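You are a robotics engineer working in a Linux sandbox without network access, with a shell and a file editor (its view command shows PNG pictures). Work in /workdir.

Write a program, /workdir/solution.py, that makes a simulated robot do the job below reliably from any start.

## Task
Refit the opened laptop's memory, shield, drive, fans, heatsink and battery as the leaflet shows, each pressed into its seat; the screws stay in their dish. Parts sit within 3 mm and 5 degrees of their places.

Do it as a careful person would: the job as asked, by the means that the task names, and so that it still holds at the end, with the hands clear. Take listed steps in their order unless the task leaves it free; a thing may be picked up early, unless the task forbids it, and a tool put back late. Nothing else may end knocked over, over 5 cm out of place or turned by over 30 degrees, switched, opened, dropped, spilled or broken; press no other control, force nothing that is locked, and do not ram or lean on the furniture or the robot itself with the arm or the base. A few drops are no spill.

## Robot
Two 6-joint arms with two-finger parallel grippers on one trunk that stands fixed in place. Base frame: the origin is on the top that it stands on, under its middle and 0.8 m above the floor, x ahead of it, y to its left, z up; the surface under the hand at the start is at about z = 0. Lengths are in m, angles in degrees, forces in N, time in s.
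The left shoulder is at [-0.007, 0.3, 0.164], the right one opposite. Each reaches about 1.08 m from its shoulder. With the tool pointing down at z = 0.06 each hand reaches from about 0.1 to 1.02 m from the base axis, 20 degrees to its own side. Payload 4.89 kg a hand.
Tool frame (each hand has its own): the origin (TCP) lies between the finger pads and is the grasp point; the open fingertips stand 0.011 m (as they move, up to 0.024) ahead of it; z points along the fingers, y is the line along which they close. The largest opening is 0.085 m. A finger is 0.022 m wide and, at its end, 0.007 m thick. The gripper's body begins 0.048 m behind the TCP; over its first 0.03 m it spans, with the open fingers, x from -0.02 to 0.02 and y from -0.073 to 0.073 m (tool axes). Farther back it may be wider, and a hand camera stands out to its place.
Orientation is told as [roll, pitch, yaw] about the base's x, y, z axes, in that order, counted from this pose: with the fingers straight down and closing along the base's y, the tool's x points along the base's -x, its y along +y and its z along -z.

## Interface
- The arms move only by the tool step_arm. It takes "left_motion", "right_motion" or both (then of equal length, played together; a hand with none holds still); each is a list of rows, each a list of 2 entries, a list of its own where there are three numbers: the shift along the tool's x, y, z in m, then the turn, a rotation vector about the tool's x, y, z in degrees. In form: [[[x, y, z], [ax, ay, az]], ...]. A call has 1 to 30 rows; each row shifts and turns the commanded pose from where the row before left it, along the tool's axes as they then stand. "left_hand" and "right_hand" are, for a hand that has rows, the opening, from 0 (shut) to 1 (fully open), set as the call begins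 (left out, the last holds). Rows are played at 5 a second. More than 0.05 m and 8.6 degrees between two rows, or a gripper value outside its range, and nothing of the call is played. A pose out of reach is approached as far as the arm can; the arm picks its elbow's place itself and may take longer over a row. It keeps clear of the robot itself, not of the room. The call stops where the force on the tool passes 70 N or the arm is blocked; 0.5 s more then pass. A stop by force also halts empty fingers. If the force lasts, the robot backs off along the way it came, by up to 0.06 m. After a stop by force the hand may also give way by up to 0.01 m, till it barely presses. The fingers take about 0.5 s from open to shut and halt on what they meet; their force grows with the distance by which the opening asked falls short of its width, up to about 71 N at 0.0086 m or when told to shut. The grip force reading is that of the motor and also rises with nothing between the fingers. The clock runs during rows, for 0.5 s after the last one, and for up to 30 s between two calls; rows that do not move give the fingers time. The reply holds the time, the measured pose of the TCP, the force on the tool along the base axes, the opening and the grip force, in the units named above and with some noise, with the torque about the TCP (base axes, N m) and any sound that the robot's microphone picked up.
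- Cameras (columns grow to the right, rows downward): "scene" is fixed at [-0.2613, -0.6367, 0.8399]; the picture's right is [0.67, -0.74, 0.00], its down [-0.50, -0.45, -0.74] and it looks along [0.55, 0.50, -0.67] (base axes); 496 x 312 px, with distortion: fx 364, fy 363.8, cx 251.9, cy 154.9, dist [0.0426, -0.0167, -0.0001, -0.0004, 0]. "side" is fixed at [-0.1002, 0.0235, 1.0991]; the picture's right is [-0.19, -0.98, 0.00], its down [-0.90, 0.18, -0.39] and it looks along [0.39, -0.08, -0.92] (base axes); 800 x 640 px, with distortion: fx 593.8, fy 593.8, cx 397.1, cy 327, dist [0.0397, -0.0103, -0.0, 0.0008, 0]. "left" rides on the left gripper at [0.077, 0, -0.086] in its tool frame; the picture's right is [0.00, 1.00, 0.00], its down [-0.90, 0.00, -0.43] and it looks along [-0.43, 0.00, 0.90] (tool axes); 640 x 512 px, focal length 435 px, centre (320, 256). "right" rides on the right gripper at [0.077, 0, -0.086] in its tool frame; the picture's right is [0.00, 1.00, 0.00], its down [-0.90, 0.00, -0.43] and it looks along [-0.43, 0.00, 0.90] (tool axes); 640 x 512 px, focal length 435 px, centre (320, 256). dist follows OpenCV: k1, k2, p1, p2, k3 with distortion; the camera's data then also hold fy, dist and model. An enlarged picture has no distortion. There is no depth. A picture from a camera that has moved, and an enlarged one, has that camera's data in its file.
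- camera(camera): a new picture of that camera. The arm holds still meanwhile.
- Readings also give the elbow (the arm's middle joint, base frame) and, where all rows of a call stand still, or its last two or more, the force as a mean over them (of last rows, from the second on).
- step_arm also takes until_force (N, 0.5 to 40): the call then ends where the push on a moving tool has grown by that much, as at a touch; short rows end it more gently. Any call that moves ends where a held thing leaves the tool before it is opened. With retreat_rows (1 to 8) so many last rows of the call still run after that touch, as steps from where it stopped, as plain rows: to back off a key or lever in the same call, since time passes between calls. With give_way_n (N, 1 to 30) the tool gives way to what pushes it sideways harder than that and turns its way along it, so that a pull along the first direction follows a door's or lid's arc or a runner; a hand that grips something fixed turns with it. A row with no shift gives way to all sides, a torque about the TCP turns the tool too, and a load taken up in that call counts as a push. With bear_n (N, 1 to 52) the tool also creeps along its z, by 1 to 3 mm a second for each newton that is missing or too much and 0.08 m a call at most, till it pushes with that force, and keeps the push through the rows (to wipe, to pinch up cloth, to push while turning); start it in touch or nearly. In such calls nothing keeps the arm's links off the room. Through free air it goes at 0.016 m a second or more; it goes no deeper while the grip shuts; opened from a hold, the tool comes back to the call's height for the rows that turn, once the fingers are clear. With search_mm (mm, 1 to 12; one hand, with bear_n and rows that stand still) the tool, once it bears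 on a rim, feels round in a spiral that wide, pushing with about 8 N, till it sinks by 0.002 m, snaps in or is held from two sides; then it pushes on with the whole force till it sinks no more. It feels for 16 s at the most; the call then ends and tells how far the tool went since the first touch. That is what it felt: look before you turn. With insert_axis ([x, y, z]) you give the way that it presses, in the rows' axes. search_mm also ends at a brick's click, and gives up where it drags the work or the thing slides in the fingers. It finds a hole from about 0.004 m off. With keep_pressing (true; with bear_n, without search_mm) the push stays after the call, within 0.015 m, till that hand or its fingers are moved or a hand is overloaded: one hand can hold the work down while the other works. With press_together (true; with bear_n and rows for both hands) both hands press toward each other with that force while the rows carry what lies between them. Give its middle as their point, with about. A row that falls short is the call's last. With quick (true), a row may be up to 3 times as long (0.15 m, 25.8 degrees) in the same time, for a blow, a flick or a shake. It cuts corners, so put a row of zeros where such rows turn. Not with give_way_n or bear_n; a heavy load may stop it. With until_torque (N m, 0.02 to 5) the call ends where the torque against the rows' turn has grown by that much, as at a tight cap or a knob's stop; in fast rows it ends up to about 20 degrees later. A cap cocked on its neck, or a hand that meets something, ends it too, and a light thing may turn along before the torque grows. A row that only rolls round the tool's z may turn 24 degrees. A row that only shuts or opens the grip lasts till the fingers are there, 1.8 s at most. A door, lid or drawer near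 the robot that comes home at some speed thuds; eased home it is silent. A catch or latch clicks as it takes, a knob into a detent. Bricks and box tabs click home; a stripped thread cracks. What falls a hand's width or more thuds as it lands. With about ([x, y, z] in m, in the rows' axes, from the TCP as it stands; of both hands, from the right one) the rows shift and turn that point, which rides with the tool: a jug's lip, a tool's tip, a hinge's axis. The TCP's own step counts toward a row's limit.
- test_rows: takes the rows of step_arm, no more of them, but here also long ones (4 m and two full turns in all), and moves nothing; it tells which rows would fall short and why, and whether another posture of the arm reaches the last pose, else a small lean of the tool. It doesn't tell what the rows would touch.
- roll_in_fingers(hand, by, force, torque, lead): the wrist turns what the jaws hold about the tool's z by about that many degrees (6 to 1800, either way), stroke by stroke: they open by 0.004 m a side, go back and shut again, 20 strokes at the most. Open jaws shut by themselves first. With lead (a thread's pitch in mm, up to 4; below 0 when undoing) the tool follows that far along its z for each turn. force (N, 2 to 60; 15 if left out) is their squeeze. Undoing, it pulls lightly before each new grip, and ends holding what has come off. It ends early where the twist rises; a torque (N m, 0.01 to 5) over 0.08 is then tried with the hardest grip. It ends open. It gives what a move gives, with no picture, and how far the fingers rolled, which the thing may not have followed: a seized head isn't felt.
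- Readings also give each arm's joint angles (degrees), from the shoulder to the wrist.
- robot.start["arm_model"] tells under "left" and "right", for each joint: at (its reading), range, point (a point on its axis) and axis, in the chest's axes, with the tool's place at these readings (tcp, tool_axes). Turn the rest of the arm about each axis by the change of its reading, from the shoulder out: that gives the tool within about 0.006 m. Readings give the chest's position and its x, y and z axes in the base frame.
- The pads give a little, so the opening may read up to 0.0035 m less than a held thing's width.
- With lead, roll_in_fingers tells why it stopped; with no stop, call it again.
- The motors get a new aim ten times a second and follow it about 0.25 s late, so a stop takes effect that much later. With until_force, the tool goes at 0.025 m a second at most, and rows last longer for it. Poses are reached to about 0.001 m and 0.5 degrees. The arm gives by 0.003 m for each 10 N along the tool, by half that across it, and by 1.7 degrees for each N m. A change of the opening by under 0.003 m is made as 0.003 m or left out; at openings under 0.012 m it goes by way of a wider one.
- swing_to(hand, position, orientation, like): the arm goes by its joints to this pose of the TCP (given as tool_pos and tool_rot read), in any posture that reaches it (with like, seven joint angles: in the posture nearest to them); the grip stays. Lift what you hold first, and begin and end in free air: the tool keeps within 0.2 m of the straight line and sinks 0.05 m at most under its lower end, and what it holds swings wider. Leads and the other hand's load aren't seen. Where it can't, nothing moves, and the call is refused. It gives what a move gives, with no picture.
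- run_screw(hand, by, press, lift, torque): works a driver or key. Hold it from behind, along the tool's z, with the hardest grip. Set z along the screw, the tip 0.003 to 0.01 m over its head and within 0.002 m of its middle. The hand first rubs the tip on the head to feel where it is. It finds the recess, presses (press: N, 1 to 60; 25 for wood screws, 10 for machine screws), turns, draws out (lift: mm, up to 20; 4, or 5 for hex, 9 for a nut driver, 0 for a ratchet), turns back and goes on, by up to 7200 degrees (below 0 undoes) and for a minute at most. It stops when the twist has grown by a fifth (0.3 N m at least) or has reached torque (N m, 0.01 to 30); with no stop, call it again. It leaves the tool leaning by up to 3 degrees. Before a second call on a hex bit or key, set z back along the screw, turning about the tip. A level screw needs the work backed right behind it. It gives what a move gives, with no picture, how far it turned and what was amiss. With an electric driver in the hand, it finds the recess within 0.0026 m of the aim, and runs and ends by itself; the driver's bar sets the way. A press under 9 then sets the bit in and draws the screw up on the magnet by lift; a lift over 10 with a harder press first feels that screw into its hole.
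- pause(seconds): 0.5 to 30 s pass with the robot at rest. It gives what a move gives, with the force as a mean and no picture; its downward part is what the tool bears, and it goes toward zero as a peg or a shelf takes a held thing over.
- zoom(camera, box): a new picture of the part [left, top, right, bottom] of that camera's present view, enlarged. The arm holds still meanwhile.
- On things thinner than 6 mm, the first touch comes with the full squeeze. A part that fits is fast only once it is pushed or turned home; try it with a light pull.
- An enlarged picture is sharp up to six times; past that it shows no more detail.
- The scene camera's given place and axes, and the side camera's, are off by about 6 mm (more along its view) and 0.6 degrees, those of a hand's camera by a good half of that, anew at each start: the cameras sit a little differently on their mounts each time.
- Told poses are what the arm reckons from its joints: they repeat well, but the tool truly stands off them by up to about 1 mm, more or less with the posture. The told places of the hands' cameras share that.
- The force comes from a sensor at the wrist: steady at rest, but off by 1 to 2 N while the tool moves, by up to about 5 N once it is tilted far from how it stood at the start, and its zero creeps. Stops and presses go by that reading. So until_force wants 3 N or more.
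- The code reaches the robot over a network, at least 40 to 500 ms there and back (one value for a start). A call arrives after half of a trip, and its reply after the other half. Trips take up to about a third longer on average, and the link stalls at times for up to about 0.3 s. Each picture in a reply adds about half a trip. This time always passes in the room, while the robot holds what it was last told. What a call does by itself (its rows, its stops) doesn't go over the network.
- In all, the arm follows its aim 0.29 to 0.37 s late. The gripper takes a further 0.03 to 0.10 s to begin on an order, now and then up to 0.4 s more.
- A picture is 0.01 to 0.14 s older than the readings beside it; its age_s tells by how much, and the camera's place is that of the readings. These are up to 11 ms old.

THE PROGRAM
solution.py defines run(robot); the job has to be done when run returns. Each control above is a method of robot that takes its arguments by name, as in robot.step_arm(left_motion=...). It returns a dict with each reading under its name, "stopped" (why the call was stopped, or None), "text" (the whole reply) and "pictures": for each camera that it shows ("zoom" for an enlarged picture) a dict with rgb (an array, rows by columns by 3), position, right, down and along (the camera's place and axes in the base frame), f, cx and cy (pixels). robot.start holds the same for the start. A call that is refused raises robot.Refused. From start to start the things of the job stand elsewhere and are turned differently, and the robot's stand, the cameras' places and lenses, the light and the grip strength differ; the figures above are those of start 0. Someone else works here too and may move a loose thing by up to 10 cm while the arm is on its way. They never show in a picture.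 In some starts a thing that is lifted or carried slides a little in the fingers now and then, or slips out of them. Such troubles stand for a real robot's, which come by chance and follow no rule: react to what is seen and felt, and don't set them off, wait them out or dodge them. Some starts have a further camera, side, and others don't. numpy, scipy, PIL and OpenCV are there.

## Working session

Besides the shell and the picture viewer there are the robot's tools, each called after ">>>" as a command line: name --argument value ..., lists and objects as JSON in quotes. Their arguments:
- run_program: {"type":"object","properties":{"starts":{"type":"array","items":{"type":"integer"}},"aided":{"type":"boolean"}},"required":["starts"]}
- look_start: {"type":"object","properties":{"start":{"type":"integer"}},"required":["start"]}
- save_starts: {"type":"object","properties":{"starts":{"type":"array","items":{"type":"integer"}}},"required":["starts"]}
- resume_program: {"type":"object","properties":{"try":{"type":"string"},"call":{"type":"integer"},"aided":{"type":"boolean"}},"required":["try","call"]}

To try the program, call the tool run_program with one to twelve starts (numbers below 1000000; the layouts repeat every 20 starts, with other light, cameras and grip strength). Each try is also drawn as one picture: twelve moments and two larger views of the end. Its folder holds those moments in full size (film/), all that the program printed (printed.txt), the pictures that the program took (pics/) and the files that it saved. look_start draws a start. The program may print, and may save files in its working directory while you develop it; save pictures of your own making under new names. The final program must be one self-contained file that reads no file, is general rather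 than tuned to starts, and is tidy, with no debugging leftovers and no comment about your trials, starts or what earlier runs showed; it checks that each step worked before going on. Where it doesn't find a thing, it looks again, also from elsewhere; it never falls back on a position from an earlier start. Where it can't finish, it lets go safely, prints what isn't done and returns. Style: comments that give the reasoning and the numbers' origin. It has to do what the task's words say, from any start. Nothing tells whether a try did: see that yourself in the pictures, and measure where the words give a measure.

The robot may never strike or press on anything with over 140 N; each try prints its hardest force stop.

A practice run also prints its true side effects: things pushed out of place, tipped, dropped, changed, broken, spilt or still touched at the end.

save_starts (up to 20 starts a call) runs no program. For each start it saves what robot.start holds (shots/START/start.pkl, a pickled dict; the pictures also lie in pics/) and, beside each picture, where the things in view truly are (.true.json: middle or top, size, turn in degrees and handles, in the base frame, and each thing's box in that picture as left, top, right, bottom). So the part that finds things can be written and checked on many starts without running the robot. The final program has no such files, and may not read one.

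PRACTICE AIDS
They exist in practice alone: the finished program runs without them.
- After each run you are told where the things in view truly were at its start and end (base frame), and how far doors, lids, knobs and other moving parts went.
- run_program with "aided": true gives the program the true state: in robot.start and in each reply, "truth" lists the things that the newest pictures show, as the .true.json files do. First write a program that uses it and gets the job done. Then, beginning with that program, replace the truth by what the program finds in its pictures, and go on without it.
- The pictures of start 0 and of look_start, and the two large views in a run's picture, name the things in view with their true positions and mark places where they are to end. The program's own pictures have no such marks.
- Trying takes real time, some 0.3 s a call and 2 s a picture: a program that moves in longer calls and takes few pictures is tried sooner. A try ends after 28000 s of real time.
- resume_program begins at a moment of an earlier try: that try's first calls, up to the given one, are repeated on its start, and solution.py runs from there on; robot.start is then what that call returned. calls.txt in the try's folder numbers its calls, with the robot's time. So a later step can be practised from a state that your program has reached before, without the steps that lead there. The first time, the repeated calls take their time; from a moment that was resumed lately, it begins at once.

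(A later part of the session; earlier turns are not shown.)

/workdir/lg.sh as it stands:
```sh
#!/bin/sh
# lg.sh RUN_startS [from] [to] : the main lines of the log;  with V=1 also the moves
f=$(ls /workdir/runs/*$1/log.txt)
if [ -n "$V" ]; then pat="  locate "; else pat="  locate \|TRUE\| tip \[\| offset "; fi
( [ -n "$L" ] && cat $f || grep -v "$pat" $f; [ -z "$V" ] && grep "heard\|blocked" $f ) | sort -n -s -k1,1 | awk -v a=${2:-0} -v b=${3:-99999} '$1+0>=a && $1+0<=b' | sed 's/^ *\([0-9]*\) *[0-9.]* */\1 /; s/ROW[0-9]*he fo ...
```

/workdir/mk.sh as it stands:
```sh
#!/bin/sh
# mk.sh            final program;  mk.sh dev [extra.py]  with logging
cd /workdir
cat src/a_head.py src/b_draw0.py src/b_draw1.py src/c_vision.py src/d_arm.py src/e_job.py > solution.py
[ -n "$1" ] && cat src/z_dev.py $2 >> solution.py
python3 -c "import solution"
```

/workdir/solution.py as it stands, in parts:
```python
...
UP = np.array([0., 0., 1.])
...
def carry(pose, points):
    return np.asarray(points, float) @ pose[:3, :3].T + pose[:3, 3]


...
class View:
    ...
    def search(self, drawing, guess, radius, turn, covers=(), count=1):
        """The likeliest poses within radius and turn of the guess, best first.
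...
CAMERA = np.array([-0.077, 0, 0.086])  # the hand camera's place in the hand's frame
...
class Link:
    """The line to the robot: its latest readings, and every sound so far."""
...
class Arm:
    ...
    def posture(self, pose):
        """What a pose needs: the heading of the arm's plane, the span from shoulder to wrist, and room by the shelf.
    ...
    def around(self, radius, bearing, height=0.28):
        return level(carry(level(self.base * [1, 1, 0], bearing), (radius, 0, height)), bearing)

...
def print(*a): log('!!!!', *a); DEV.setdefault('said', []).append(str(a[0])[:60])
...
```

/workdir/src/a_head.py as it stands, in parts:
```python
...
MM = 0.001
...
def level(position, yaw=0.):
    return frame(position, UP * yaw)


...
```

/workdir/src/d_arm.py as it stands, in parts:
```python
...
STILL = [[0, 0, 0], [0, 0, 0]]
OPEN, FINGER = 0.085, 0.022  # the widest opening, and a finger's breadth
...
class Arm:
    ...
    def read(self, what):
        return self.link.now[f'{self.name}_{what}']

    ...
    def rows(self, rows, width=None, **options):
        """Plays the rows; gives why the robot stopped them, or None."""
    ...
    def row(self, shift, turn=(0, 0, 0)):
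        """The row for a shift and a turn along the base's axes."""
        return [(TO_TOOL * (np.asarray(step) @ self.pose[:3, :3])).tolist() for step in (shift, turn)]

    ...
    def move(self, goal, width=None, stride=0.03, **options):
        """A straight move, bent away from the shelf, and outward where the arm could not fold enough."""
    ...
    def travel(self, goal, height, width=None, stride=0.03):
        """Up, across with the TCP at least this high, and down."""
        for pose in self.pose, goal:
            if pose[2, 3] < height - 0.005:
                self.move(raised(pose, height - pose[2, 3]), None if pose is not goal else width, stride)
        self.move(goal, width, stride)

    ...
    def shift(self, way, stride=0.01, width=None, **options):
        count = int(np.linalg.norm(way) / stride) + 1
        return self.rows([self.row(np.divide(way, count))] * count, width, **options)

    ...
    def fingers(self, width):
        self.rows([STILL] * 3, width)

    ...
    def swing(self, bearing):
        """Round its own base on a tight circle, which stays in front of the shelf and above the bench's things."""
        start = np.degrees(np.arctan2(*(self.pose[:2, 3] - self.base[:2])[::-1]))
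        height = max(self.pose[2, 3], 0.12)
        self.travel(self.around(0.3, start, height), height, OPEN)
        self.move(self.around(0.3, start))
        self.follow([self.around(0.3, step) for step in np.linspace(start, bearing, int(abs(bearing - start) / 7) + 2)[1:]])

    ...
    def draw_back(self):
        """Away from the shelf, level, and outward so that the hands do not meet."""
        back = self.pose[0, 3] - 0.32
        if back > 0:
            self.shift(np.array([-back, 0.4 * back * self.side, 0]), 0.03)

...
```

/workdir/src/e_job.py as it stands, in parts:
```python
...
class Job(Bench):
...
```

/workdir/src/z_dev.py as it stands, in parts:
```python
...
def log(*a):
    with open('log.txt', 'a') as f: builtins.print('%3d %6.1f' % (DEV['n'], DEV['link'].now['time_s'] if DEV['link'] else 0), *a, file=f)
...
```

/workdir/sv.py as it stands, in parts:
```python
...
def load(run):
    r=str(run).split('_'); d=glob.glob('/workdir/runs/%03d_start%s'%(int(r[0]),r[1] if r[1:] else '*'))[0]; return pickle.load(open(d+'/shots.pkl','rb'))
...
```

```bash
cd /workdir && cat > rk.py <<'E'
import pickle,re,numpy as np, solution as S
from solution import inverse,carry,CAMERA,UP
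out=pickle.load(open('runs/050_start2/reach.pkl','rb'))
class R: start=pickle.load(open('shots/2/start.pkl','rb'))
arm=S.Arm(S.Link(R),'left'); oth=S.Arm(S.Link(R),'right')
def seg(p,a,b):
    t=np.clip((p-a)@(b-a)/((b-a)@(b-a)),0,1); return np.linalg.norm(p-a-t*(b-a))
def body(a,heading):
    h=np.radians(heading); side=a.side*np.array([np.sin(h),-np.cos(h),0])
    return dict(col=(a.base*[1,1,0],a.base), sh=(a.base,a.base+0.138*side))
def feats(Q,a,heading):
    b=body(a,heading); f={}
    for k,(p,q) in b.items():
        f['cam-'+k]=seg(carry(Q,CAMERA),p,q+1e-9)
        f['ax-'+k]=min(seg(carry(Q,UP*z),p,q+1e-9) for z in np.arange(0.05,0.25,0.01))
        f['kn-'+k]=min(seg(carry(Q,(0,y,0.05)),p,q+1e-9) for y in (-0.07,0.07))
    return f
ph=oth.posture(oth.around(0.45,-130))[0]; print(ph, arm.base)
for n,(poses,t) in enumerate(out):
    m=re.search(r'\(row (\d+): ([^;]*);',t)
    P=poses[0]; ang=S.Rotation.from_matrix(P[:3,:3]).as_euler('xyz',degrees=True)
    i=int(m.group(1))-1 if m else 0; Q=poses[min(i,len(poses)-1)]
    if n<70 and (i==0 or arm.posture(Q)[1]<0.16): continue
    f=feats(Q,arm,arm.posture(Q)[0]) if n<70 else feats(Q,oth,ph)
    if n>=70 and min(f.values())>0.19: continue
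    print(Q[:3,3].round(2),ang[::-1][:2].round(),i,' '.join('%s %.0f'%(k,v*1000) for k,v in f.items()),'span %.0f'%(1000*arm.posture(Q)[1]),m.group(2)[-9:] if m else 'ok')
E
python3 rk.py
```

```text
-147.32418008735044 [0.06 0.42 0.16]
[0.26 0.42 0.03] [-135.  -15.] 10 cam-col 277 ax-col 209 kn-col 170 cam-sh 253 ax-sh 176 kn-sh 179 span 169 shoulder)
[0.25 0.42 0.03] [45. 20.] 12 cam-col 161 ax-col 201 kn-col 163 cam-sh 93 ax-sh 170 kn-sh 173 span 176 ot's body
[0.23 0.42 0.03] [45. 28.] 15 cam-col 152 ax-col 187 kn-col 152 cam-sh 88 ax-sh 163 kn-sh 167 span 187 ot's body
[0.27 0.42 0.03] [90. 28.] 9 cam-col 208 ax-col 207 kn-col 138 cam-sh 92 ax-sh 143 kn-sh 121 span 160 ot's body
[0.26 0.42 0.08] [-135.  -15.] 10 cam-col 277 ax-col 209 kn-col 170 cam-sh 244 ax-sh 163 kn-sh 161 span 209 shoulder)
[0.27 0.42 0.08] [-90. -15.] 9 cam-col 228 ax-col 207 kn-col 137 cam-sh 198 ax-sh 134 kn-sh 95 span 185 ot's body
[0.3  0.42 0.08] [-45. -15.] 3 cam-col 187 ax-col 224 kn-col 188 cam-sh 159 ax-sh 150 kn-sh 90 span 163 ot's body
[0.24 0.42 0.08] [-45.  10.] 14 cam-col 141 ax-col 182 kn-col 144 cam-sh 136 ax-sh 153 kn-sh 90 span 169 ot's body
[0.21 0.42 0.08] [-45.  20.] 19 cam-col 122 ax-col 159 kn-col 125 cam-sh 121 ax-sh 145 kn-sh 84 span 170 ot's body
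[0.18 0.42 0.08] [-45.  28.] 23 cam-col 108 ax-col 140 kn-col 111 cam-sh 108 ax-sh 134 kn-sh 78 span 172 ot's body
[0.22 0.42 0.08] [ 0. 10.] 16 cam-col 104 ax-col 173 kn-col 186 cam-sh 80 ax-sh 135 kn-sh 97 span 177 ot's body
[0.2  0.42 0.08] [ 0. 20.] 20 cam-col 100 ax-col 157 kn-col 172 cam-sh 81 ax-sh 131 kn-sh 92 span 190 ot's body
[0.19 0.42 0.08] [ 0. 28.] 22 cam-col 104 ax-col 152 kn-col 167 cam-sh 88 ax-sh 132 kn-sh 96 span 202 ot's body
[0.28 0.42 0.08] [45.  0.] 7 cam-col 172 ax-col 218 kn-col 176 cam-sh 96 ax-sh 172 kn-sh 167 span 174 ot's body
[0.26 0.42 0.08] [45. 10.] 10 cam-col 163 ax-col 206 kn-col 166 cam-sh 87 ax-sh 159 kn-sh 157 span 194 ot's body
[0.24 0.42 0.08] [45. 20.] 13 cam-col 156 ax-col 195 kn-col 157 cam-sh 86 ax-sh 147 kn-sh 149 span 211 ot's body
[0.22 0.42 0.08] [45. 28.] 16 cam-col 149 ax-col 181 kn-col 147 cam-sh 84 ax-sh 136 kn-sh 141 span 220 ot's body
[0.26 0.42 0.08] [90. 10.] 10 cam-col 210 ax-col 200 kn-col 130 cam-sh 94 ax-sh 132 kn-sh 92 span 177 ot's body
[0.27 0.42 0.08] [90. 20.] 9 cam-col 212 ax-col 207 kn-col 137 cam-sh 95 ax-sh 130 kn-sh 93 span 191 ot's body
[0.27 0.42 0.08] [90. 28.] 8 cam-col 216 ax-col 213 kn-col 144 cam-sh 102 ax-sh 132 kn-sh 96 span 204 ot's body
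[0.22 0.42 0.08] [135. -15.] 17 cam-col 237 ax-col 168 kn-col 132 cam-sh 172 ax-sh 146 kn-sh 84 span 168 ot's body
[0.29 0.42 0.08] [135.  10.] 5 cam-col 277 ax-col 218 kn-col 180 cam-sh 174 ax-sh 151 kn-sh 90 span 164 ot's body
[0.31 0.42 0.08] [135.  20.] 1 cam-col 287 ax-col 228 kn-col 196 cam-sh 175 ax-sh 150 kn-sh 92 span 161 ot's body
[ 0.22 -0.39  0.03] [  0. -15.] 0 cam-col 67 ax-col 120 kn-col 149 cam-sh 97 ax-sh 115 kn-sh 131 span 711 other arm
[ 0.28 -0.42  0.22] [  0. -15.] 24 cam-col 173 ax-col 233 kn-col 243 cam-sh 160 ax-sh 204 kn-sh 176 span 796 other arm
[ 0.19 -0.3   0.03] [  0. -15.] 0 cam-col 125 ax-col 151 kn-col 127 cam-sh 143 ax-sh 151 kn-sh 152 span 618 ok
[ 0.22 -0.39  0.03] [0. 0.] 0 cam-col 85 ax-col 159 kn-col 161 cam-sh 96 ax-sh 148 kn-sh 138 span 722 other arm
[ 0.19 -0.3   0.03] [0. 0.] 0 cam-col 131 ax-col 177 kn-col 139 cam-sh 140 ax-sh 177 kn-sh 160 span 629 ok
[ 0.22 -0.39  0.03] [ 0. 15.] 0 cam-col 108 ax-col 172 kn-col 174 cam-sh 108 ax-sh 173 kn-sh 148 span 737 ok
[ 0.28 -0.42  0.19] [ 0. 15.] 20 cam-col 212 ax-col 245 kn-col 254 cam-sh 191 ax-sh 210 kn-sh 181 span 823 shoulder)
[ 0.19 -0.3   0.03] [ 0. 15.] 0 cam-col 143 ax-col 187 kn-col 152 cam-sh 146 ax-sh 200 kn-sh 171 span 644 ok
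[ 0.22 -0.39  0.03] [ 90. -15.] 0 cam-col 170 ax-col 156 kn-col 88 cam-sh 119 ax-sh 127 kn-sh 118 span 789 ot's body
[ 0.28 -0.42  0.03] [ 90. -15.] 0 cam-col 240 ax-col 220 kn-col 151 cam-sh 163 ax-sh 165 kn-sh 147 span 832 stretched
[ 0.19 -0.3   0.03] [ 90. -15.] 0 cam-col 132 ax-col 153 kn-col 123 cam-sh 141 ax-sh 153 kn-sh 150 span 696 ok
[ 0.22 -0.39  0.03] [90.  0.] 0 cam-col 163 ax-col 159 kn-col 91 cam-sh 116 ax-sh 148 kn-sh 122 span 722 ot's body
[ 0.28 -0.42  0.25] [90.  0.] 27 cam-col 287 ax-col 257 kn-col 200 cam-sh 226 ax-sh 227 kn-sh 183 span 824 shoulder)
[ 0.19 -0.3   0.03] [90.  0.] 0 cam-col 137 ax-col 177 kn-col 134 cam-sh 141 ax-sh 177 kn-sh 158 span 629 ok
[ 0.22 -0.39  0.03] [90. 15.] 0 cam-col 158 ax-col 162 kn-col 96 cam-sh 123 ax-sh 165 kn-sh 128 span 659 ok
[ 0.28 -0.42  0.03] [90. 15.] 0 cam-col 226 ax-col 220 kn-col 151 cam-sh 162 ax-sh 203 kn-sh 159 span 704 ok
[ 0.19 -0.3   0.03] [90. 15.] 0 cam-col 147 ax-col 186 kn-col 146 cam-sh 149 ax-sh 199 kn-sh 169 span 565 ok
[ 0.22 -0.39  0.03] [-90. -15.] 0 cam-col 201 ax-col 162 kn-col 96 cam-sh 213 ax-sh 165 kn-sh 128 span 659 ot's body
[ 0.28 -0.42  0.03] [-90. -15.] 0 cam-col 240 ax-col 220 kn-col 151 cam-sh 248 ax-sh 203 kn-sh 159 span 704 ok
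[ 0.19 -0.3   0.03] [-90. -15.] 0 cam-col 253 ax-col 186 kn-col 146 cam-sh 262 ax-sh 199 kn-sh 169 span 565 ok
[ 0.22 -0.39  0.03] [-90.   0.] 0 cam-col 189 ax-col 159 kn-col 91 cam-sh 195 ax-sh 148 kn-sh 122 span 722 ot's body
[ 0.28 -0.42  0.25] [-90.   0.] 27 cam-col 287 ax-col 257 kn-col 200 cam-sh 282 ax-sh 227 kn-sh 183 span 824 shoulder)
[ 0.19 -0.3   0.03] [-90.   0.] 0 cam-col 236 ax-col 177 kn-col 134 cam-sh 241 ax-sh 177 kn-sh 158 span 629 ok
[ 0.22 -0.39  0.03] [-90.  15.] 0 cam-col 176 ax-col 156 kn-col 88 cam-sh 178 ax-sh 127 kn-sh 118 span 789 ot's body
[ 0.28 -0.42  0.03] [-90.  15.] 0 cam-col 226 ax-col 220 kn-col 151 cam-sh 216 ax-sh 165 kn-sh 147 span 832 stretched
[ 0.19 -0.3   0.03] [-90.  15.] 0 cam-col 216 ax-col 153 kn-col 123 cam-sh 218 ax-sh 153 kn-sh 150 span 696 ok
[ 0.22 -0.39  0.03] [ 45. -15.] 0 cam-col 96 ax-col 128 kn-col 120 cam-sh 89 ax-sh 109 kn-sh 148 span 760 other arm
[ 0.28 -0.42  0.03] [ 45. -15.] 0 cam-col 166 ax-col 194 kn-col 166 cam-sh 115 ax-sh 145 kn-sh 179 span 800 ot's body
[ 0.19 -0.3   0.03] [ 45. -15.] 0 cam-col 81 ax-col 136 kn-col 176 cam-sh 107 ax-sh 136 kn-sh 195 span 668 other arm
[ 0.22 -0.39  0.03] [45.  0.] 0 cam-col 105 ax-col 159 kn-col 133 cam-sh 87 ax-sh 148 kn-sh 157 span 722 other arm
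[ 0.28 -0.42  0.09] [45.  0.] 8 cam-col 175 ax-col 220 kn-col 178 cam-sh 111 ax-sh 185 kn-sh 171 span 777 other arm
[ 0.19 -0.3   0.03] [45.  0.] 0 cam-col 100 ax-col 177 kn-col 188 cam-sh 111 ax-sh 177 kn-sh 206 span 629 ok
[ 0.22 -0.39  0.03] [45. 15.] 0 cam-col 119 ax-col 170 kn-col 146 cam-sh 102 ax-sh 177 kn-sh 169 span 686 ok
[ 0.28 -0.42  0.03] [45. 15.] 0 cam-col 187 ax-col 229 kn-col 189 cam-sh 138 ax-sh 213 kn-sh 202 span 734 ok
[ 0.19 -0.3   0.03] [45. 15.] 0 cam-col 125 ax-col 190 kn-col 200 cam-sh 129 ax-sh 206 kn-sh 218 span 592 ok
[ 0.22 -0.39  0.03] [-45. -15.] 0 cam-col 132 ax-col 141 kn-col 98 cam-sh 150 ax-sh 140 kn-sh 115 span 669 ot's body
[ 0.28 -0.42  0.03] [-45. -15.] 0 cam-col 166 ax-col 194 kn-col 166 cam-sh 179 ax-sh 177 kn-sh 143 span 711 ok
[ 0.19 -0.3   0.04] [-45. -15.] 1 cam-col 198 ax-col 177 kn-col 107 cam-sh 208 ax-sh 179 kn-sh 132 span 577 ot's body
[ 0.22 -0.39  0.03] [-45.   0.] 0 cam-col 132 ax-col 159 kn-col 108 cam-sh 141 ax-sh 148 kn-sh 115 span 722 ot's body
[ 0.28 -0.42  0.25] [-45.   0.] 27 cam-col 242 ax-col 257 kn-col 221 cam-sh 238 ax-sh 227 kn-sh 176 span 824 shoulder)
[ 0.19 -0.3   0.03] [-45.   0.] 0 cam-col 190 ax-col 177 kn-col 107 cam-sh 196 ax-sh 177 kn-sh 136 span 629 ok
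[ 0.22 -0.39  0.21] [-45.  15.] 22 cam-col 199 ax-col 189 kn-col 150 cam-sh 199 ax-sh 175 kn-sh 122 span 826 shoulder)
[ 0.28 -0.42  0.03] [-45.  15.] 0 cam-col 187 ax-col 229 kn-col 189 cam-sh 177 ax-sh 193 kn-sh 147 span 826 shoulder)
[ 0.19 -0.3   0.03] [-45.  15.] 0 cam-col 182 ax-col 178 kn-col 109 cam-sh 185 ax-sh 182 kn-sh 138 span 687 ok
```

```bash
cd /workdir && ./lg.sh 035_start12 | grep -n -i "battery" | head -60; cat sv.py; python3 - <<'E'
import json,glob
for s in range(20):
    T={}
    for f in glob.glob('shots/%d/pics/*.true.json'%s):
        d=json.load(open(f)); d=d if isinstance(d,list) else d.get('things',d)
        for t in d: T[t['name']]=t
    print(s,*[(n[:9],T[n]['centre'][:2],T[n].get('yaw')) for n in ('opened laptop','laptop battery','heatsink') if n in T])
E
```

```text
97:560 spot battery 440 (534.82 -41.15 11.27 | -7.51 0.30 -179.77)
99:564 !!!! battery: the left hand did not arrive: stopped in row 5 (left hand): the arm was blocked (forearm on something outside); the commanded pose is now the measured o
101:564 !!!! battery: the left hand did not arrive: stopped in row 5 (left hand): the arm was blocked (forearm on something outside); the commanded pose is now the measured o
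102:565 spot battery 440 (534.82 -41.15 11.27 | -7.51 0.30 -179.77)
104:569 !!!! battery: the left hand did not arrive: stopped in row 4 (left hand): the arm was blocked; the commanded pose is now the measured one
106:569 !!!! battery: the left hand did not arrive: stopped in row 4 (left hand): the arm was blocked; the commanded pose is now the measured one
107:570 spot battery 440 (534.82 -41.15 11.27 | -7.51 0.30 -179.77)
109:572 !!!! battery: the left hand did not arrive: stopped in row 3 (left hand): the arm was blocked; the commanded pose is now the measured one
110:572 !!!! battery: the left hand did not arrive: stopped in row 3 (left hand): the arm was blocked; the commanded pose is now the measured one
111:573 spot battery 440 (534.82 -41.15 11.27 | -7.51 0.30 -179.77)
112:577 spot battery 145 (412.69 508.62 12.78 | -1.57 -2.06 -179.95)
113:581 spot battery 10 None
114:581 spot battery 8 (535.38 -81.07 11.31 | 0.94 4.16 0.68)
115:585 INSPECT battery left (111.64 -127.84 -8.89 | 0.19 2.54 -0.36)
116:585 >> pick battery
117:594 >> place battery
118:618 INSPECT battery left (-0.09 4.09 -0.32 | 0.11 0.56 -0.38)
119:618 >> pick battery
120:625 !!!! battery: the battery is not between the fingers
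121:632 INSPECT battery left (4.55 4.59 0.15 | -0.50 -0.62 -0.26)
122:632 >> pick battery
123:639 !!!! battery: the battery is not between the fingers
124:646 INSPECT battery left (5.23 4.25 -0.70 | -0.41 1.16 -0.04)
125:646 >> pick battery
126:655 !!!! battery: the battery is not between the fingers
127:662 INSPECT battery left (3.02 4.50 0.62 | -0.02 0.25 -0.10)
128:662 >> pick battery
129:671 >> place battery
130:676 !!!! battery: the battery is not between the fingers
131:684 spot battery 684 None
132:686 spot battery 686 None
133:688 spot battery 688 None
134:688 spot battery 440 (534.82 -41.15 11.27 | -7.51 0.30 -179.77)
136:692 !!!! battery: the left hand did not arrive: stopped in row 4 (left hand): the arm was blocked (forearm on something outside); the commanded pose is now the measured o
138:692 !!!! battery: the left hand did not arrive: stopped in row 4 (left hand): the arm was blocked (forearm on something outside); the commanded pose is now the measured o
139:699 spot battery 699 None
140:701 spot battery 701 None
141:703 spot battery 703 (430.02 40.34 16.23 | 0.87 -0.26 -3.12)
142:707 INSPECT battery left (0.39 -6.25 1.19 | 0.92 -0.64 -3.32)
143:707 >> pick battery
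144:716 >> place battery
145:740 !!!! battery: the battery does not show in the hand as it was taken
146:753 spot battery 753 None
147:755 spot battery 755 None
148:757 spot battery 757 None
149:757 spot battery 703 (430.02 40.34 16.23 | 0.87 -0.26 -3.12)
150:761 INSPECT battery left (2.24 -5.81 1.18 | 0.93 -0.64 -2.96)
151:761 >> pick battery
152:773 >> place battery
153:807 INSPECT battery left (-0.26 16.57 0.05 | 0.16 1.32 -0.25)
154:807 >> pick battery
155:814 !!!! battery: the battery is not between the fingers
156:821 INSPECT battery left (1.76 16.19 0.22 | 0.35 0.64 -0.57)
157:821 >> pick battery
158:829 !!!! battery: the battery is not between the fingers
159:836 INSPECT battery left (5.22 16.30 0.24 | 0.17 0.66 -0.13)
160:836 >> pick battery
161:843 !!!! battery: the battery is not between the fingers
162:845 !!!! the battery is not seated
# show views of a run with their fits:  sv.py run n1 n2 ... [-c crop] [-k scale]
import sys,pickle,glob,cv2,numpy as np
import dv
from dv import *
def load(run):
    r=str(run).split('_'); d=glob.glob('/workdir/runs/%03d_start%s'%(int(r[0]),r[1] if r[1:] else '*'))[0]; return pickle.load(open(d+'/shots.pkl','rb'))
def view_of(s,mount=None):
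    p=dict(s['cam']); p['rgb']=cv2.imdecode(s['jpg'],1)
    return View(p,s['mount'] if mount is None else mount,s['hand'],s['width'])
if __name__=='__main__':
    a=sys.argv[1:]; raw='-r' in a; crop='-c' in a; k=2
    if '-k' in a: k=float(a[a.index('-k')+1]); del a[a.index('-k'):a.index('-k')+2]
    a=[x for x in a if x[0]!='-']; S=load(a[0]); ims=[]
    for n in map(int,a[1:]):
        s=S[n]; v=view_of(s); im=cv2.resize(np.uint8(255*(cv2.imdecode(s['jpg'],1)/255)**0.75),None,fx=k,fy=k,interpolation=cv2.INTER_CUBIC)[...,::-1].copy()
        if not raw:
            for f in s['fits']:
                im=overlay(v,getattr(dv,f['name']),f['pose'],k,[(getattr(dv,d),T) for d,T in f['covers']],im)
        ims.append(im)
    mont(ims,'v/a.png',min(len(ims),2 if len(ims)<5 else 3),None,a[1:])
0 ('laptop ba', [0.474, -0.43], -90.0) ('heatsink', [0.342, 0.181], -90.0)
1 ('laptop ba', [0.474, -0.43], -90.0) ('heatsink', [0.342, 0.181], -90.0)
2 ('laptop ba', [0.474, 0.17], -90.0) ('heatsink', [0.336, 0.793], -91.0)
3 ('laptop ba', [0.474, -0.43], -90.0) ('heatsink', [0.337, 0.186], -91.0)
4 ('opened la', [0.298, -0.3], -90.0) ('laptop ba', [0.474, -0.43], -90.0) ('heatsink', [0.342, 0.181], -90.0)
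5 ('laptop ba', [0.474, -0.43], -90.0) ('heatsink', [0.342, 0.181], -90.0)
6 ('laptop ba', [0.548, -0.434], 95.0) ('heatsink', [0.342, 0.181], -90.0)
7 ('laptop ba', [0.474, -0.43], -90.0) ('heatsink', [0.342, 0.181], -90.0)
8 ('laptop ba', [0.474, -0.43], -90.0) ('heatsink', [0.336, 0.181], -90.0)
9 ('laptop ba', [0.474, -0.43], -90.0) ('heatsink', [0.342, 0.181], -90.0)
10 ('laptop ba', [0.474, -0.43], -90.0) ('heatsink', [0.342, 0.181], -90.0)
11 ('laptop ba', [0.474, -0.43], -90.0) ('heatsink', [0.336, 0.178], -90.0)
12 ('opened la', [0.348, 0.05], -90.0) ('laptop ba', [0.524, -0.08], -90.0) ('heatsink', [0.387, 0.543], -89.0)
13 ('opened la', [0.298, -0.3], -90.0) ('laptop ba', [0.474, -0.43], -90.0) ('heatsink', [0.342, 0.181], -90.0)
14 ('opened la', [0.348, 0.05], -90.0) ('laptop ba', [0.524, -0.08], -90.0) ('heatsink', [0.388, 0.534], -89.0)
15 ('laptop ba', [0.476, -0.419], -89.0) ('heatsink', [0.342, 0.181], -90.0)
16 ('laptop ba', [0.552, -0.442], 119.0) ('heatsink', [0.336, 0.191], -91.0)
17 ('laptop ba', [0.474, -0.43], -90.0) ('heatsink', [0.342, 0.181], -90.0)
18 ('laptop ba', [0.474, 0.17], -90.0) ('heatsink', [0.336, 0.792], -92.0)
19 ('laptop ba', [0.477, -0.434], -90.0) ('heatsink', [0.342, 0.181], -90.0)
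```

```bash
cd /workdir && V=1 L=1 ./lg.sh 035_start12 585 626; python3 sv.py 35_12 583 585 588 594 599 618 -k 1.2 2>&1 | tail -3
```

```text
585 locate BATTERY [583, 585] (538.11 -80.45 5.90 | 0.12 2.41 -0.13) 0.95 moved (3.12 0.49 -5.21 | -0.79 -1.74 -0.82)
585 INSPECT battery left (111.64 -127.84 -8.89 | 0.19 2.54 -0.36)
585 TRUE laptop battery [0.524, -0.08, 0.005] -90.0 2 [0.0, 0.009]
585 >> pick battery
588 locate BATTERY [583, 585, 588] (538.01 -80.17 5.81 | -0.10 2.65 -0.15) 0.85 moved (-0.10 0.28 -0.10 | -0.22 0.24 -0.03)
590 left dn tip [537.62 -80.78 4.16] [2.5, 0.3, 89.8] F [-0.6, -0.2, 0.7] w 0.0712 0.1 
591 left {'left_hand': 0.671} tip [537.24 -80.79 1.65] [2.4, 0.3, 89.9] F [-0.2, -0.7, 0.8] w 0.0621 36.7 
594 locate BATTERY [594] (538.56 -81.60 67.73 | -0.22 2.69 -0.15) 0.97 moved (0.27 -1.65 -0.27 | -0.22 0.03 -0.00)
594 >> place battery
597 locate BATTERY [597] (426.44 44.25 67.79 | 0.02 -0.31 0.26) 0.90 moved (0.13 -2.88 0.72 | 0.14 -0.09 -0.10)
597 locate LAPTOP [597] (351.21 49.77 -0.11 | -0.07 -0.12 0.25) 0.87 moved (-0.13 -0.04 -0.14 | -0.01 0.00 0.01)
597 offset battery (0.75 -2.73 53.53 | 0.09 -0.18 0.00) held (-3.93 -1.00 -13.63 | 0.25 0.06 -90.14)
599 left dn tip [425.06 50.87 19.54] [-0.5, 0.1, 90.4] F [-0.8, -1.2, -2.3] w 0.0621 36.1 
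600 locate BATTERY [600] (426.13 47.30 24.15 | 0.33 -0.30 0.23) 0.68 moved (0.09 0.34 -0.04 | 0.31 0.00 -0.02)
600 locate LAPTOP [600] (351.32 49.84 -0.26 | -0.07 -0.12 0.11) 0.58 moved (0.12 0.06 -0.15 | -0.00 0.00 -0.14)
600 offset battery (0.25 0.49 10.05 | 0.40 -0.18 0.12) held (-3.59 -1.09 -13.67 | 0.50 -0.18 -90.17)
601 left dn tip [424.96 50.97 13.04] [-0.5, 0.1, 90.4] F [-0.8, -0.5, -2.3] w 0.0621 36.5 
603 locate BATTERY [603] (425.89 43.95 16.52 | -0.42 -0.16 0.35) 0.68 moved (-0.13 -2.42 -0.36 | -0.25 0.05 0.12)
603 locate LAPTOP [603] (351.32 50.13 -0.21 | -0.07 -0.12 0.15) 0.58 moved (-0.00 0.30 0.06 | -0.00 -0.00 0.04)
603 offset battery (-0.01 -3.20 2.36 | -0.35 -0.03 0.20) held (-6.01 -0.95 -14.05 | 0.33 0.05 -90.05)
607 locate BATTERY [607] (426.11 49.15 17.50 | -0.25 -0.28 0.41) 0.54 moved (-0.09 2.07 0.23 | -0.32 -0.03 0.06)
607 locate LAPTOP [607] (351.07 50.21 0.00 | -0.07 -0.12 0.15) 0.57 moved (-0.25 0.08 0.21 | 0.00 -0.00 -0.00)
607 offset battery (0.47 1.92 3.13 | -0.17 -0.16 0.26) held (-3.94 -0.86 -13.81 | 0.06 0.29 -89.99)
610 locate BATTERY [610] (425.74 47.45 17.41 | -0.12 -0.27 -0.14) 0.52 moved (0.16 0.31 -0.09 | 0.13 0.01 -0.06)
610 locate LAPTOP [610] (351.34 49.84 -0.09 | -0.07 -0.12 0.11) 0.57 moved (0.26 -0.38 -0.10 | 0.00 0.00 -0.04)
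610 offset battery (-0.16 0.65 3.14 | -0.05 -0.15 -0.25) held (-3.63 -1.03 -13.90 | 0.17 0.19 -90.04)
611 left dn tip [424.36 50.37 10.34] [-0.5, 0.1, 89.9] F [-0.6, -0.4, -2.4] w 0.0621 36.3 
612 left {'left_hand': 0.778} tip [424.52 50.42 12. ] [-0.4, -0.4, 89.9] F [-2.4, -0.4, 3.4] w 0.0664 0.7 
618 locate BATTERY [616, 618] (425.69 51.29 13.85 | 0.11 0.42 -0.08) 0.67 moved (0.33 4.54 -0.86 | 0.22 0.69 0.07)
618 locate LAPTOP [616, 618] (351.22 50.01 -0.22 | -0.01 -0.14 0.30) 0.92 moved (-0.12 0.17 -0.13 | 0.06 -0.02 0.19)
618 INSPECT battery left (-0.09 4.09 -0.32 | 0.11 0.56 -0.38)
618 TRUE laptop battery [0.412, 0.051, 0.012] -90.0 1 [0.008, 0.016]
618 >> pick battery
621 locate BATTERY [616, 618, 621] (425.61 51.69 13.90 | -0.34 1.03 -0.03) 0.57 moved (-0.07 0.40 0.05 | -0.44 0.60 0.04)
624 left dn tip [425.47 52.2 12.84] [0.1, 0.0, 89.8] F [-0.3, 0.4, 0.6] w 0.0712 0.1 
625 left {'left_hand': 0.671} tip [426.25 51.5 13.33] [-1.0, 0.0, 89.8] F [-2.7, -0.2, 2.5] w 0.0557 1.0 ['stopped in row 2 (leftthe held thing left the tool; th']
625 !!!! battery: the battery is not between the fingers
626 left {'left_hand': 0.702} tip [426.2 51.5 14.19] [-0.9, 0.0, 89.8] F [-0.8, -0.3, 1.1] w 0.0595 0.1 
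    s=S[n]; v=view_of(s); im=cv2.resize(np.uint8(255*(cv2.imdecode(s['jpg'],1)/255)**0.75),None,fx=k,fy=k,interpolation=cv2.INTER_CUBIC)[...,::-1].copy()
      ~^^^
KeyError: 599
```

```bash
cd /workdir && python3 sv.py 35_12 583 585 594 597 603 618 -k 1.1 2>&1 | tail -3
```

```text
(no output)
```

View /workdir/v/a.png

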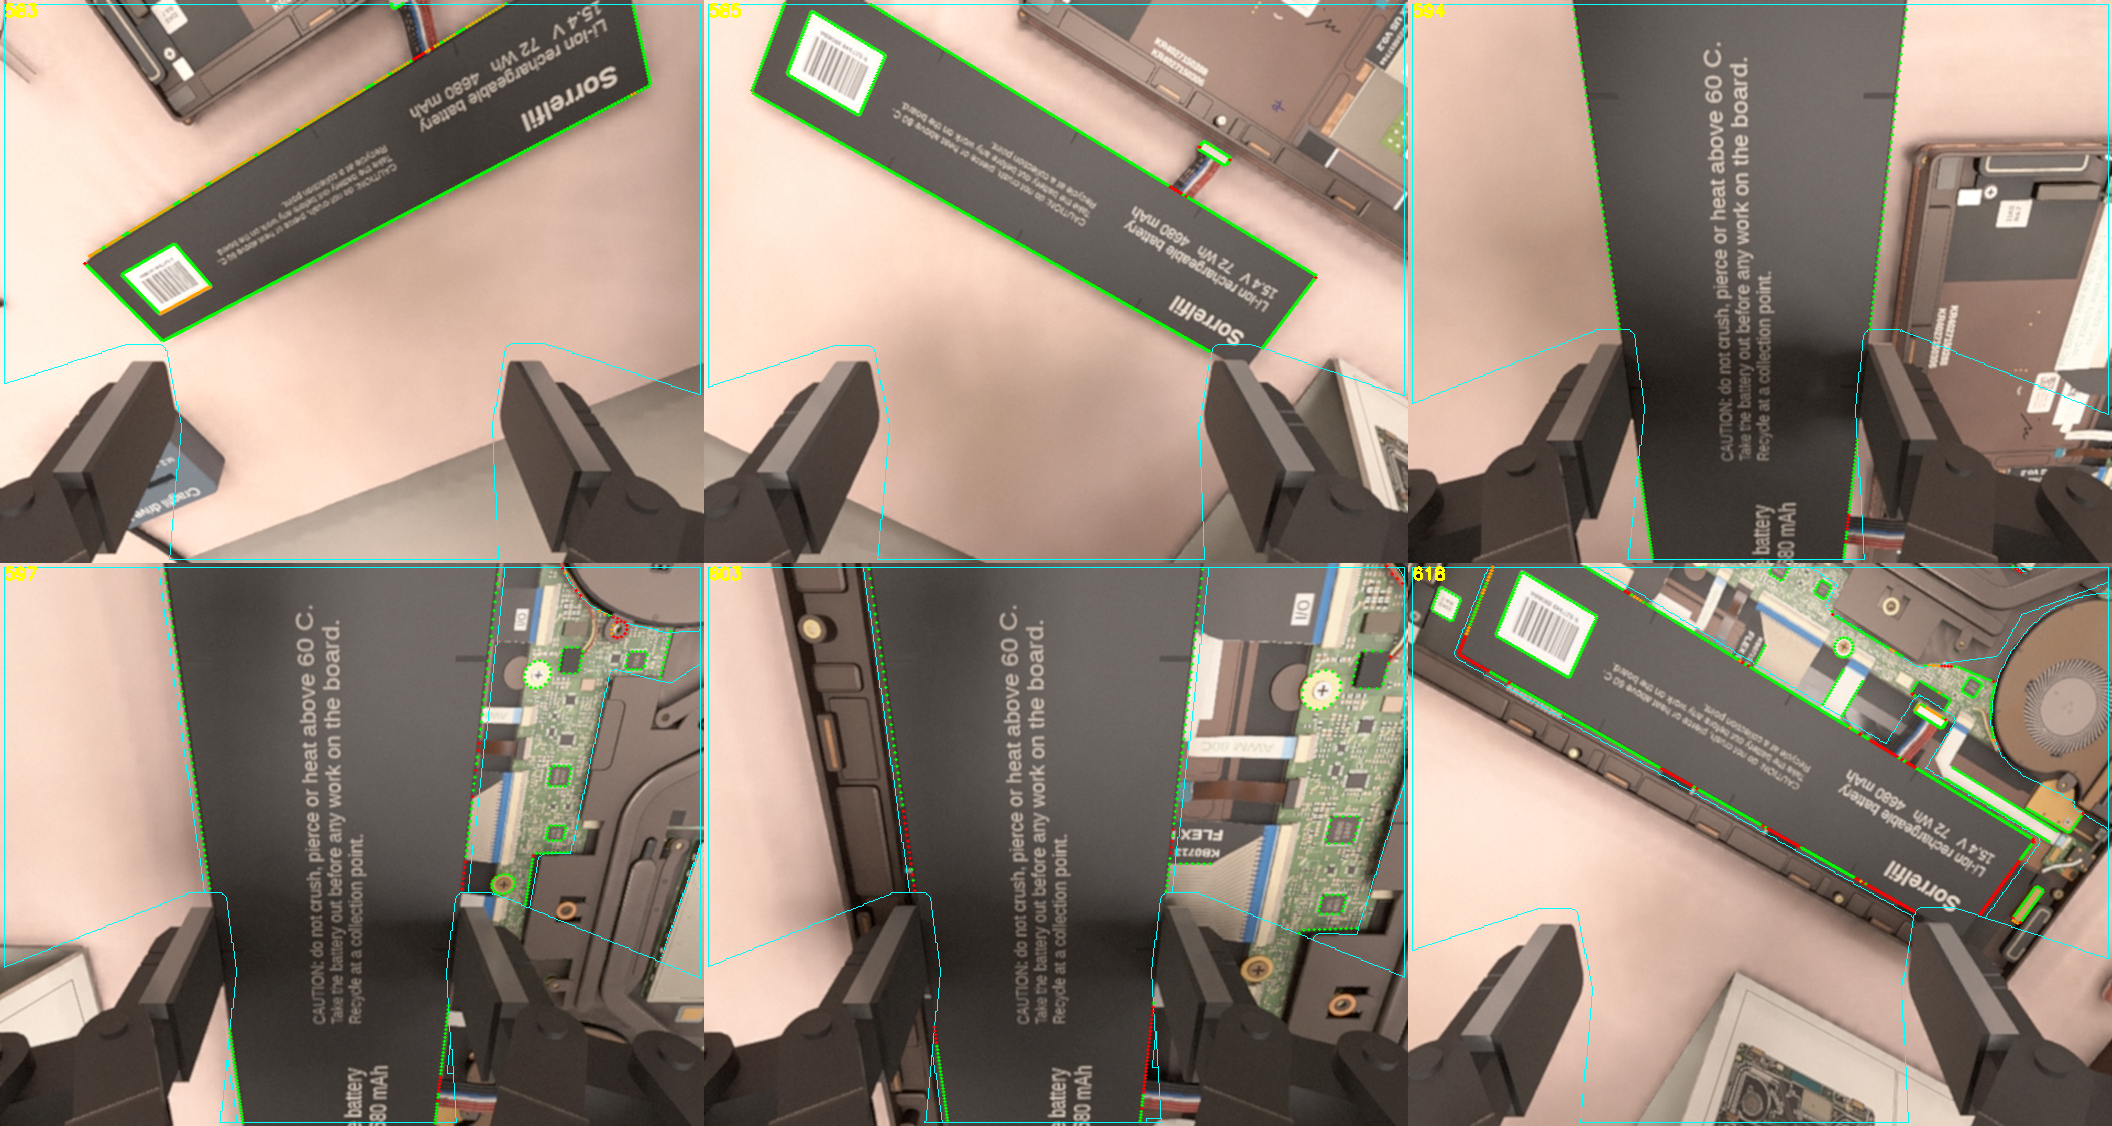

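```bash
cd /workdir && for r in 035_start0 035_start12; do ./lg.sh $r 0 335| grep -v "spot\|left {" | cut -c1-110; echo; done; cat runs/035_start*/printed.txt | tail
```

```text
14 calibrated True left (-1.38 -0.37 2.15 | 0.02 -0.02 -0.01) laptop (298.88 -299.27 0.01 | 0.00 0.00 0.14)
20 INSPECT memory left (9.98 389.32 4.38 | -0.07 0.06 -0.13)
20 >> pick memory
31 >> place memory
51 INSPECT memory left (0.06 0.06 1.43 | -0.03 0.11 0.36)
51 >> press memory
67 INSPECT memory left (-0.05 0.02 0.22 | -0.29 0.14 0.26)
67 ==== SEATED memory (-0.05 0.02 0.22 | -0.29 0.14 0.26)
71 INSPECT drive left (15.88 328.30 3.85 | 0.98 0.24 89.92)
71 >> pick drive
80 >> place drive
110 INSPECT drive left (-0.37 5.38 9.58 | -1.13 0.02 0.04)
110 >> slide drive
115 !!!! drive: the drive is not under the fingers
128 INSPECT drive left (-0.13 0.00 1.74 | -0.68 0.25 0.93)
128 >> press drive
144 INSPECT drive left (-0.23 0.25 0.80 | -2.15 -0.18 0.64)
144 ==== SEATED drive (-0.23 0.25 0.80 | -2.15 -0.18 0.64)
152 INSPECT shield left (-52.75 389.21 0.85 | -0.35 -0.09 -0.04)
152 >> pick shield
165 >> place shield
186 INSPECT shield left (0.03 -0.18 1.17 | 0.05 -0.35 0.52)
186 >> press shield
197 INSPECT shield left (0.08 0.02 -0.02 | -0.29 -0.66 0.46)
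197 ==== SEATED shield (0.08 0.02 -0.02 | -0.29 -0.66 0.46)
211 calibrated True right (-2.22 4.66 -2.04 | -0.20 0.06 0.02) laptop (298.64 -298.91 -0.01 | 0.00 0.00 0.18)
215 INSPECT brown fan right (-77.98 500.70 6.47 | -0.38 -0.63 -0.10)
215 >> pick brown fan
225 >> place brown fan
248 INSPECT brown fan right (-0.29 1.05 0.81 | -0.06 -0.50 0.91)
248 >> press brown fan
253 right dn tip [ 254.31 -180.06 14.13] [0.1, 0.2, 2.3] F [-0.5, 0.7, 1.5] w 0.0 56.6 ['heard: snap', 'touch'
259 INSPECT brown fan right (-0.32 1.04 -0.08 | -0.43 -0.70 0.92)
259 ==== SEATED brown fan (-0.32 1.04 -0.08 | -0.43 -0.70 0.92)
263 INSPECT black fan right (-77.37 633.77 6.25 | -0.48 -0.03 0.02)
263 >> pick black fan
272 >> place black fan
300 INSPECT black fan left (0.56 -0.16 0.72 | -0.27 0.15 0.30)
300 >> press black fan
305 left dn tip [ 253.69 -414.22 14.03] [0.2, -0.2, -1.0] F [0.0, 0.2, 0.1] w 0.0 50.7 ['heard: snap', 'touch'
311 INSPECT black fan left (0.12 -0.44 -0.34 | -0.29 -0.14 0.35)
311 ==== SEATED black fan (0.12 -0.44 -0.34 | -0.29 -0.14 0.35)
315 INSPECT heatsink left (82.86 480.49 3.75 | -0.81 -0.17 -0.08)
315 >> pick heatsink
324 >> place heatsink

16 calibrated True left (2.99 0.71 -1.67 | 0.36 0.34 0.08) laptop (350.58 51.17 -0.00 | 0.00 0.00 -0.08)
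20 INSPECT memory left (3.72 399.00 4.35 | 0.29 -0.02 1.06)
20 >> pick memory
29 >> place memory
49 INSPECT memory left (0.43 -0.08 1.15 | 0.40 0.07 0.69)
49 >> press memory
62 INSPECT memory left (0.14 -0.02 -0.04 | 0.37 0.50 0.66)
62 ==== SEATED memory (0.14 -0.02 -0.04 | 0.37 0.50 0.66)
76 calibrated True right (1.70 -4.14 -1.09 | -0.07 -0.00 0.01) laptop (350.02 49.90 -0.00 | 0.00 0.00 -0.12)
80 INSPECT drive right (11.57 337.73 4.34 | 0.32 0.98 91.02)
80 >> pick drive
92 >> place drive
121 INSPECT drive right (-0.42 -0.14 1.92 | -0.78 -0.60 -0.02)
121 >> press drive
129 right dn tip [238.22 44.46 12.63] [-0.1, 0.2, 0.0] F [-0.1, 0.2, 0.7] w 0.0 51.8 ['heard: snap', 'stopped 
135 INSPECT drive right (-0.50 0.48 1.34 | -3.94 -0.86 0.15)
135 ==== SEATED drive (-0.50 0.48 1.34 | -3.94 -0.86 0.15)
149 INSPECT shield left (-58.94 399.30 0.80 | 0.24 -0.14 1.13)
149 >> pick shield
158 >> place shield
175 INSPECT shield left (0.16 -0.26 2.17 | 0.44 -0.61 -0.34)
175 >> press shield
188 INSPECT shield left (0.11 0.04 0.80 | 0.34 -0.59 -0.28)
188 ==== SEATED shield (0.11 0.04 0.80 | 0.34 -0.59 -0.28)
192 INSPECT brown fan left (-88.79 510.28 5.85 | -0.26 -0.07 0.99)
192 >> pick brown fan
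201 >> place brown fan
220 INSPECT brown fan left (-0.19 1.00 0.95 | -0.35 -0.40 0.82)
220 >> press brown fan
228 left dn tip [306.81 170.18 13.93] [0.2, 0.2, 1.9] F [-0.8, 0.9, 0.7] w 0.0 44.3 ['heard: snap', 'touch']
234 INSPECT brown fan left (-0.28 1.16 -0.39 | -0.76 -0.12 0.93)
234 ==== SEATED brown fan (-0.28 1.16 -0.39 | -0.76 -0.12 0.93)
238 INSPECT black fan left (-85.81 643.27 6.61 | -0.57 0.48 1.09)
238 >> pick black fan
247 >> place black fan
270 INSPECT black fan left (0.22 -0.08 0.53 | -0.93 0.35 -0.23)
270 >> press black fan
275 left dn tip [305.09 -64.06 13.93] [0.1, -0.2, -1.9] F [-0.4, 0.8, 0.9] w 0.0 49.9 ['heard: snap', 'touch']
281 INSPECT black fan left (0.23 -0.47 -0.54 | -0.63 0.62 -0.16)
281 ==== SEATED black fan (0.23 -0.47 -0.54 | -0.63 0.62 -0.16)
285 INSPECT heatsink left (74.56 492.71 5.82 | -0.63 0.40 1.10)
285 >> pick heatsink
294 >> place heatsink
311 INSPECT heatsink left (-0.04 -0.62 2.04 | 0.73 -0.30 0.02)
311 >> press heatsink
324 INSPECT heatsink left (-0.06 -0.95 1.89 | 0.55 0.00 -0.01)
324 >> pick heatsink

real 865 s; 30 troubles; sssssps 5 seated
real 1857 s; 14 troubles; ssssspspspsppsps 6 seated
real 2032 s; 90 troubles; s 1 seated
```

```bash
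cd /workdir && grep -h -o "heard[^]]*" runs/*/log.txt | sort | uniq -c | sort -rn | head; cat > extra.py <<'E'

def dev_run(robot):
    job = Job(robot)
    for arm in job.arms: arm.draw_back()
    r = job.arms[1]; r.swing(-125); r.move(r.around(0.45, -148)); log('parked', r.read('joint angles'))
    arm = job.arm; arm.swing(0); arm.travel(level((0.216, -0.39, 0.06), 90.3), 0.1, 0.02)
    def say(t): log(t, np.multiply(arm.read('tool_pos'), 1000), arm.read('tool_rot'), arm.read('joint angles'))
    say('at')
    for i in range(8): arm.rows([arm.row((0, 0.3 * MM, 0)), STILL]); say('y+.3')
    for i in range(8): arm.rows([arm.row((0, 0, 0), (0, 0, 0.15)), STILL]); say('yaw+.15')
    for i in range(6): arm.rows([arm.row((0, 5.3 * MM, 0)), STILL, STILL, arm.row((0, -5 * MM, 0)), STILL]); say('y+5.3-5')
    for i in range(6): arm.rows([arm.row((0, 0, 0), (0, 0, 3.15)), STILL, STILL, arm.row((0, 0, 0), (0, 0, -3)), STILL]); say('yaw+3.15-3')
    for i in range(4): arm.rows([arm.row((0, 5.3 * MM, 0)), STILL]); say('y+5.3'); arm.rows([arm.row((0, -5 * MM, 0)), STILL]); say('y-5')
    for i in range(4): arm.rows([arm.row((0, 0, 0), (0, 0, 3.15)), STILL]); say('+3.15'); arm.rows([arm.row((0, 0, 0), (0, 0, -3)), STILL]); say('-3')
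    arm.shift(UP * 0.06); say('up')
    arm.shift(-UP * 0.08); say('down'); arm.fingers(OPEN); arm.shift(UP * 0.08); say('up open')
E
./mk.sh dev extra.py
```

```text
     20 heard: snap'
     16 heard: pop'
      2 heard: snap', 'stopped in row 10 (lef the force on the tool changed b'
      1 heard: snap, pop'
      1 heard: snap', 'stopped in row 9 (righ the force on the tool changed b'
      1 heard: snap', 'stopped in row 3 (leftthe force on the tool changed by'
      1 heard: snap', 'stopped in row 11 (lef the force on the tool changed b'
      1 heard: snap', 'stopped in row 10 (rig: the force on the tool changed '
```

>>> run_program --starts '[2]'

```text
start 2: the program ran to its end; ended at 96 s after 59 calls; force stops 0; side effects: none; picture: runs/051_start2/film.png
truly, at the start (base frame, m): memory module middle [0.228, 0.734, 0.016], turned -91.0 degrees; memory shield middle [0.163, 0.734, 0.013], turned -91.0 degrees; teal ssd middle [0.196, 0.639, 0.016], turned -1.0 degrees; brown cooling fan middle [0.186, 0.931, 0.018], turned -91.0 degrees; black cooling fan middle [0.189, 0.841, 0.018], turned -91.0 degrees; heatsink middle [0.336, 0.793, 0.016], turned -91.0 degrees; laptop battery middle [0.474, 0.17, 0.005], turned -90.0 degrees; red antenna lead middle [0.363, 0.097, 0.045], turned to 150.0 degrees (shut 0.0, open 150.0); laptop parts rest middle [0.259, 0.788, 0.008], turned -91.0 degrees; left fan wheel middle [0.198, 0.934, 0.018], turned to 0.0 degrees (shut 0.0, open 360.0); right fan wheel middle [0.197, 0.834, 0.018], turned to -0.0 degrees (shut 0.0, open 360.0); nylon spudger middle [0.38, -0.035, 0.003], turned 87.0 degrees; tweezers leg middle [0.313, 0.057, 0.004], turned to -0.0 degrees (shut 0.0, open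 3.0); steel tweezers middle [0.323, 0.063, 0.005], turned -90.0 degrees; blue memory module middle [0.385, -0.13, 0.001], turned -95.0 degrees; black ssd middle [0.33, -0.13, 0.001], turned -82.0 degrees
truly, at the end (base frame, m): memory module middle [0.228, 0.734, 0.016], turned -91.0 degrees; memory shield middle [0.163, 0.734, 0.013], turned -91.0 degrees; teal ssd middle [0.196, 0.639, 0.016], turned -1.0 degrees; brown cooling fan middle [0.186, 0.931, 0.018], turned -91.0 degrees; black cooling fan middle [0.189, 0.841, 0.018], turned -91.0 degrees; heatsink middle [0.336, 0.793, 0.016], turned -91.0 degrees; laptop battery middle [0.474, 0.17, 0.005], turned -90.0 degrees; antistatic brush middle [0.208, -0.362, 0.003], turned -97.0 degrees; foam swab middle [0.264, -0.307, 0.002], turned -12.0 degrees; foam swab middle [0.185, -0.249, 0.002], turned -88.0 degrees; felt wiping block middle [0.34, -0.29, 0.008], turned -82.0 degrees; foam swab middle [0.19, -0.233, 0.002], turned -93.0 degrees; foam swab middle [0.176, -0.212, 0.002], turned -86.0 degrees; alcohol spray middle [0.42, -0.4, 0.059], turned -90.0 degrees; thermal paste syringe middle [0.187, -0.17, 0.005], turned -90.0 degrees; syringe cap middle [0.152, -0.17, 0.004], turned -90.0 degrees
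truly, parts that move: red antenna lead turns from 0 (shut) to 150 (open) degrees: 150 at the start, 150 to 150 on the way, 150 at the end; left fan wheel turns from 0 (shut) to 360 (open) degrees: 0 at the start, 0 to 0 on the way, 0 at the end; right fan wheel turns from 0 (shut) to 360 (open) degrees: -0 at the start, -0 to -0 on the way, -0 at the end; tweezers leg turns from 0 (shut) to 3 (open) degrees: -0 at the start, -0 to -0 on the way, -0 at the end; white antenna lead turns from 0 (shut) to 150 (open) degrees: 0 at the start, 0 to 0 on the way, 0 at the end; audio board ribbon cable turns from 0 (shut) to 50 (open) degrees: -0 at the start, -0 to -0 on the way, -0 at the end; touchpad ribbon cable turns from 0 (shut) to 50 (open) degrees: -0 at the start, -0 to -0 on the way, -0 at the end; keyboard ribbon cable turns from 0 (shut) to 50 (open) degrees: -0 at the start, -0 to -0 on the way, -0 at the end
real 88 s; 0 troubles;  0 seated
```

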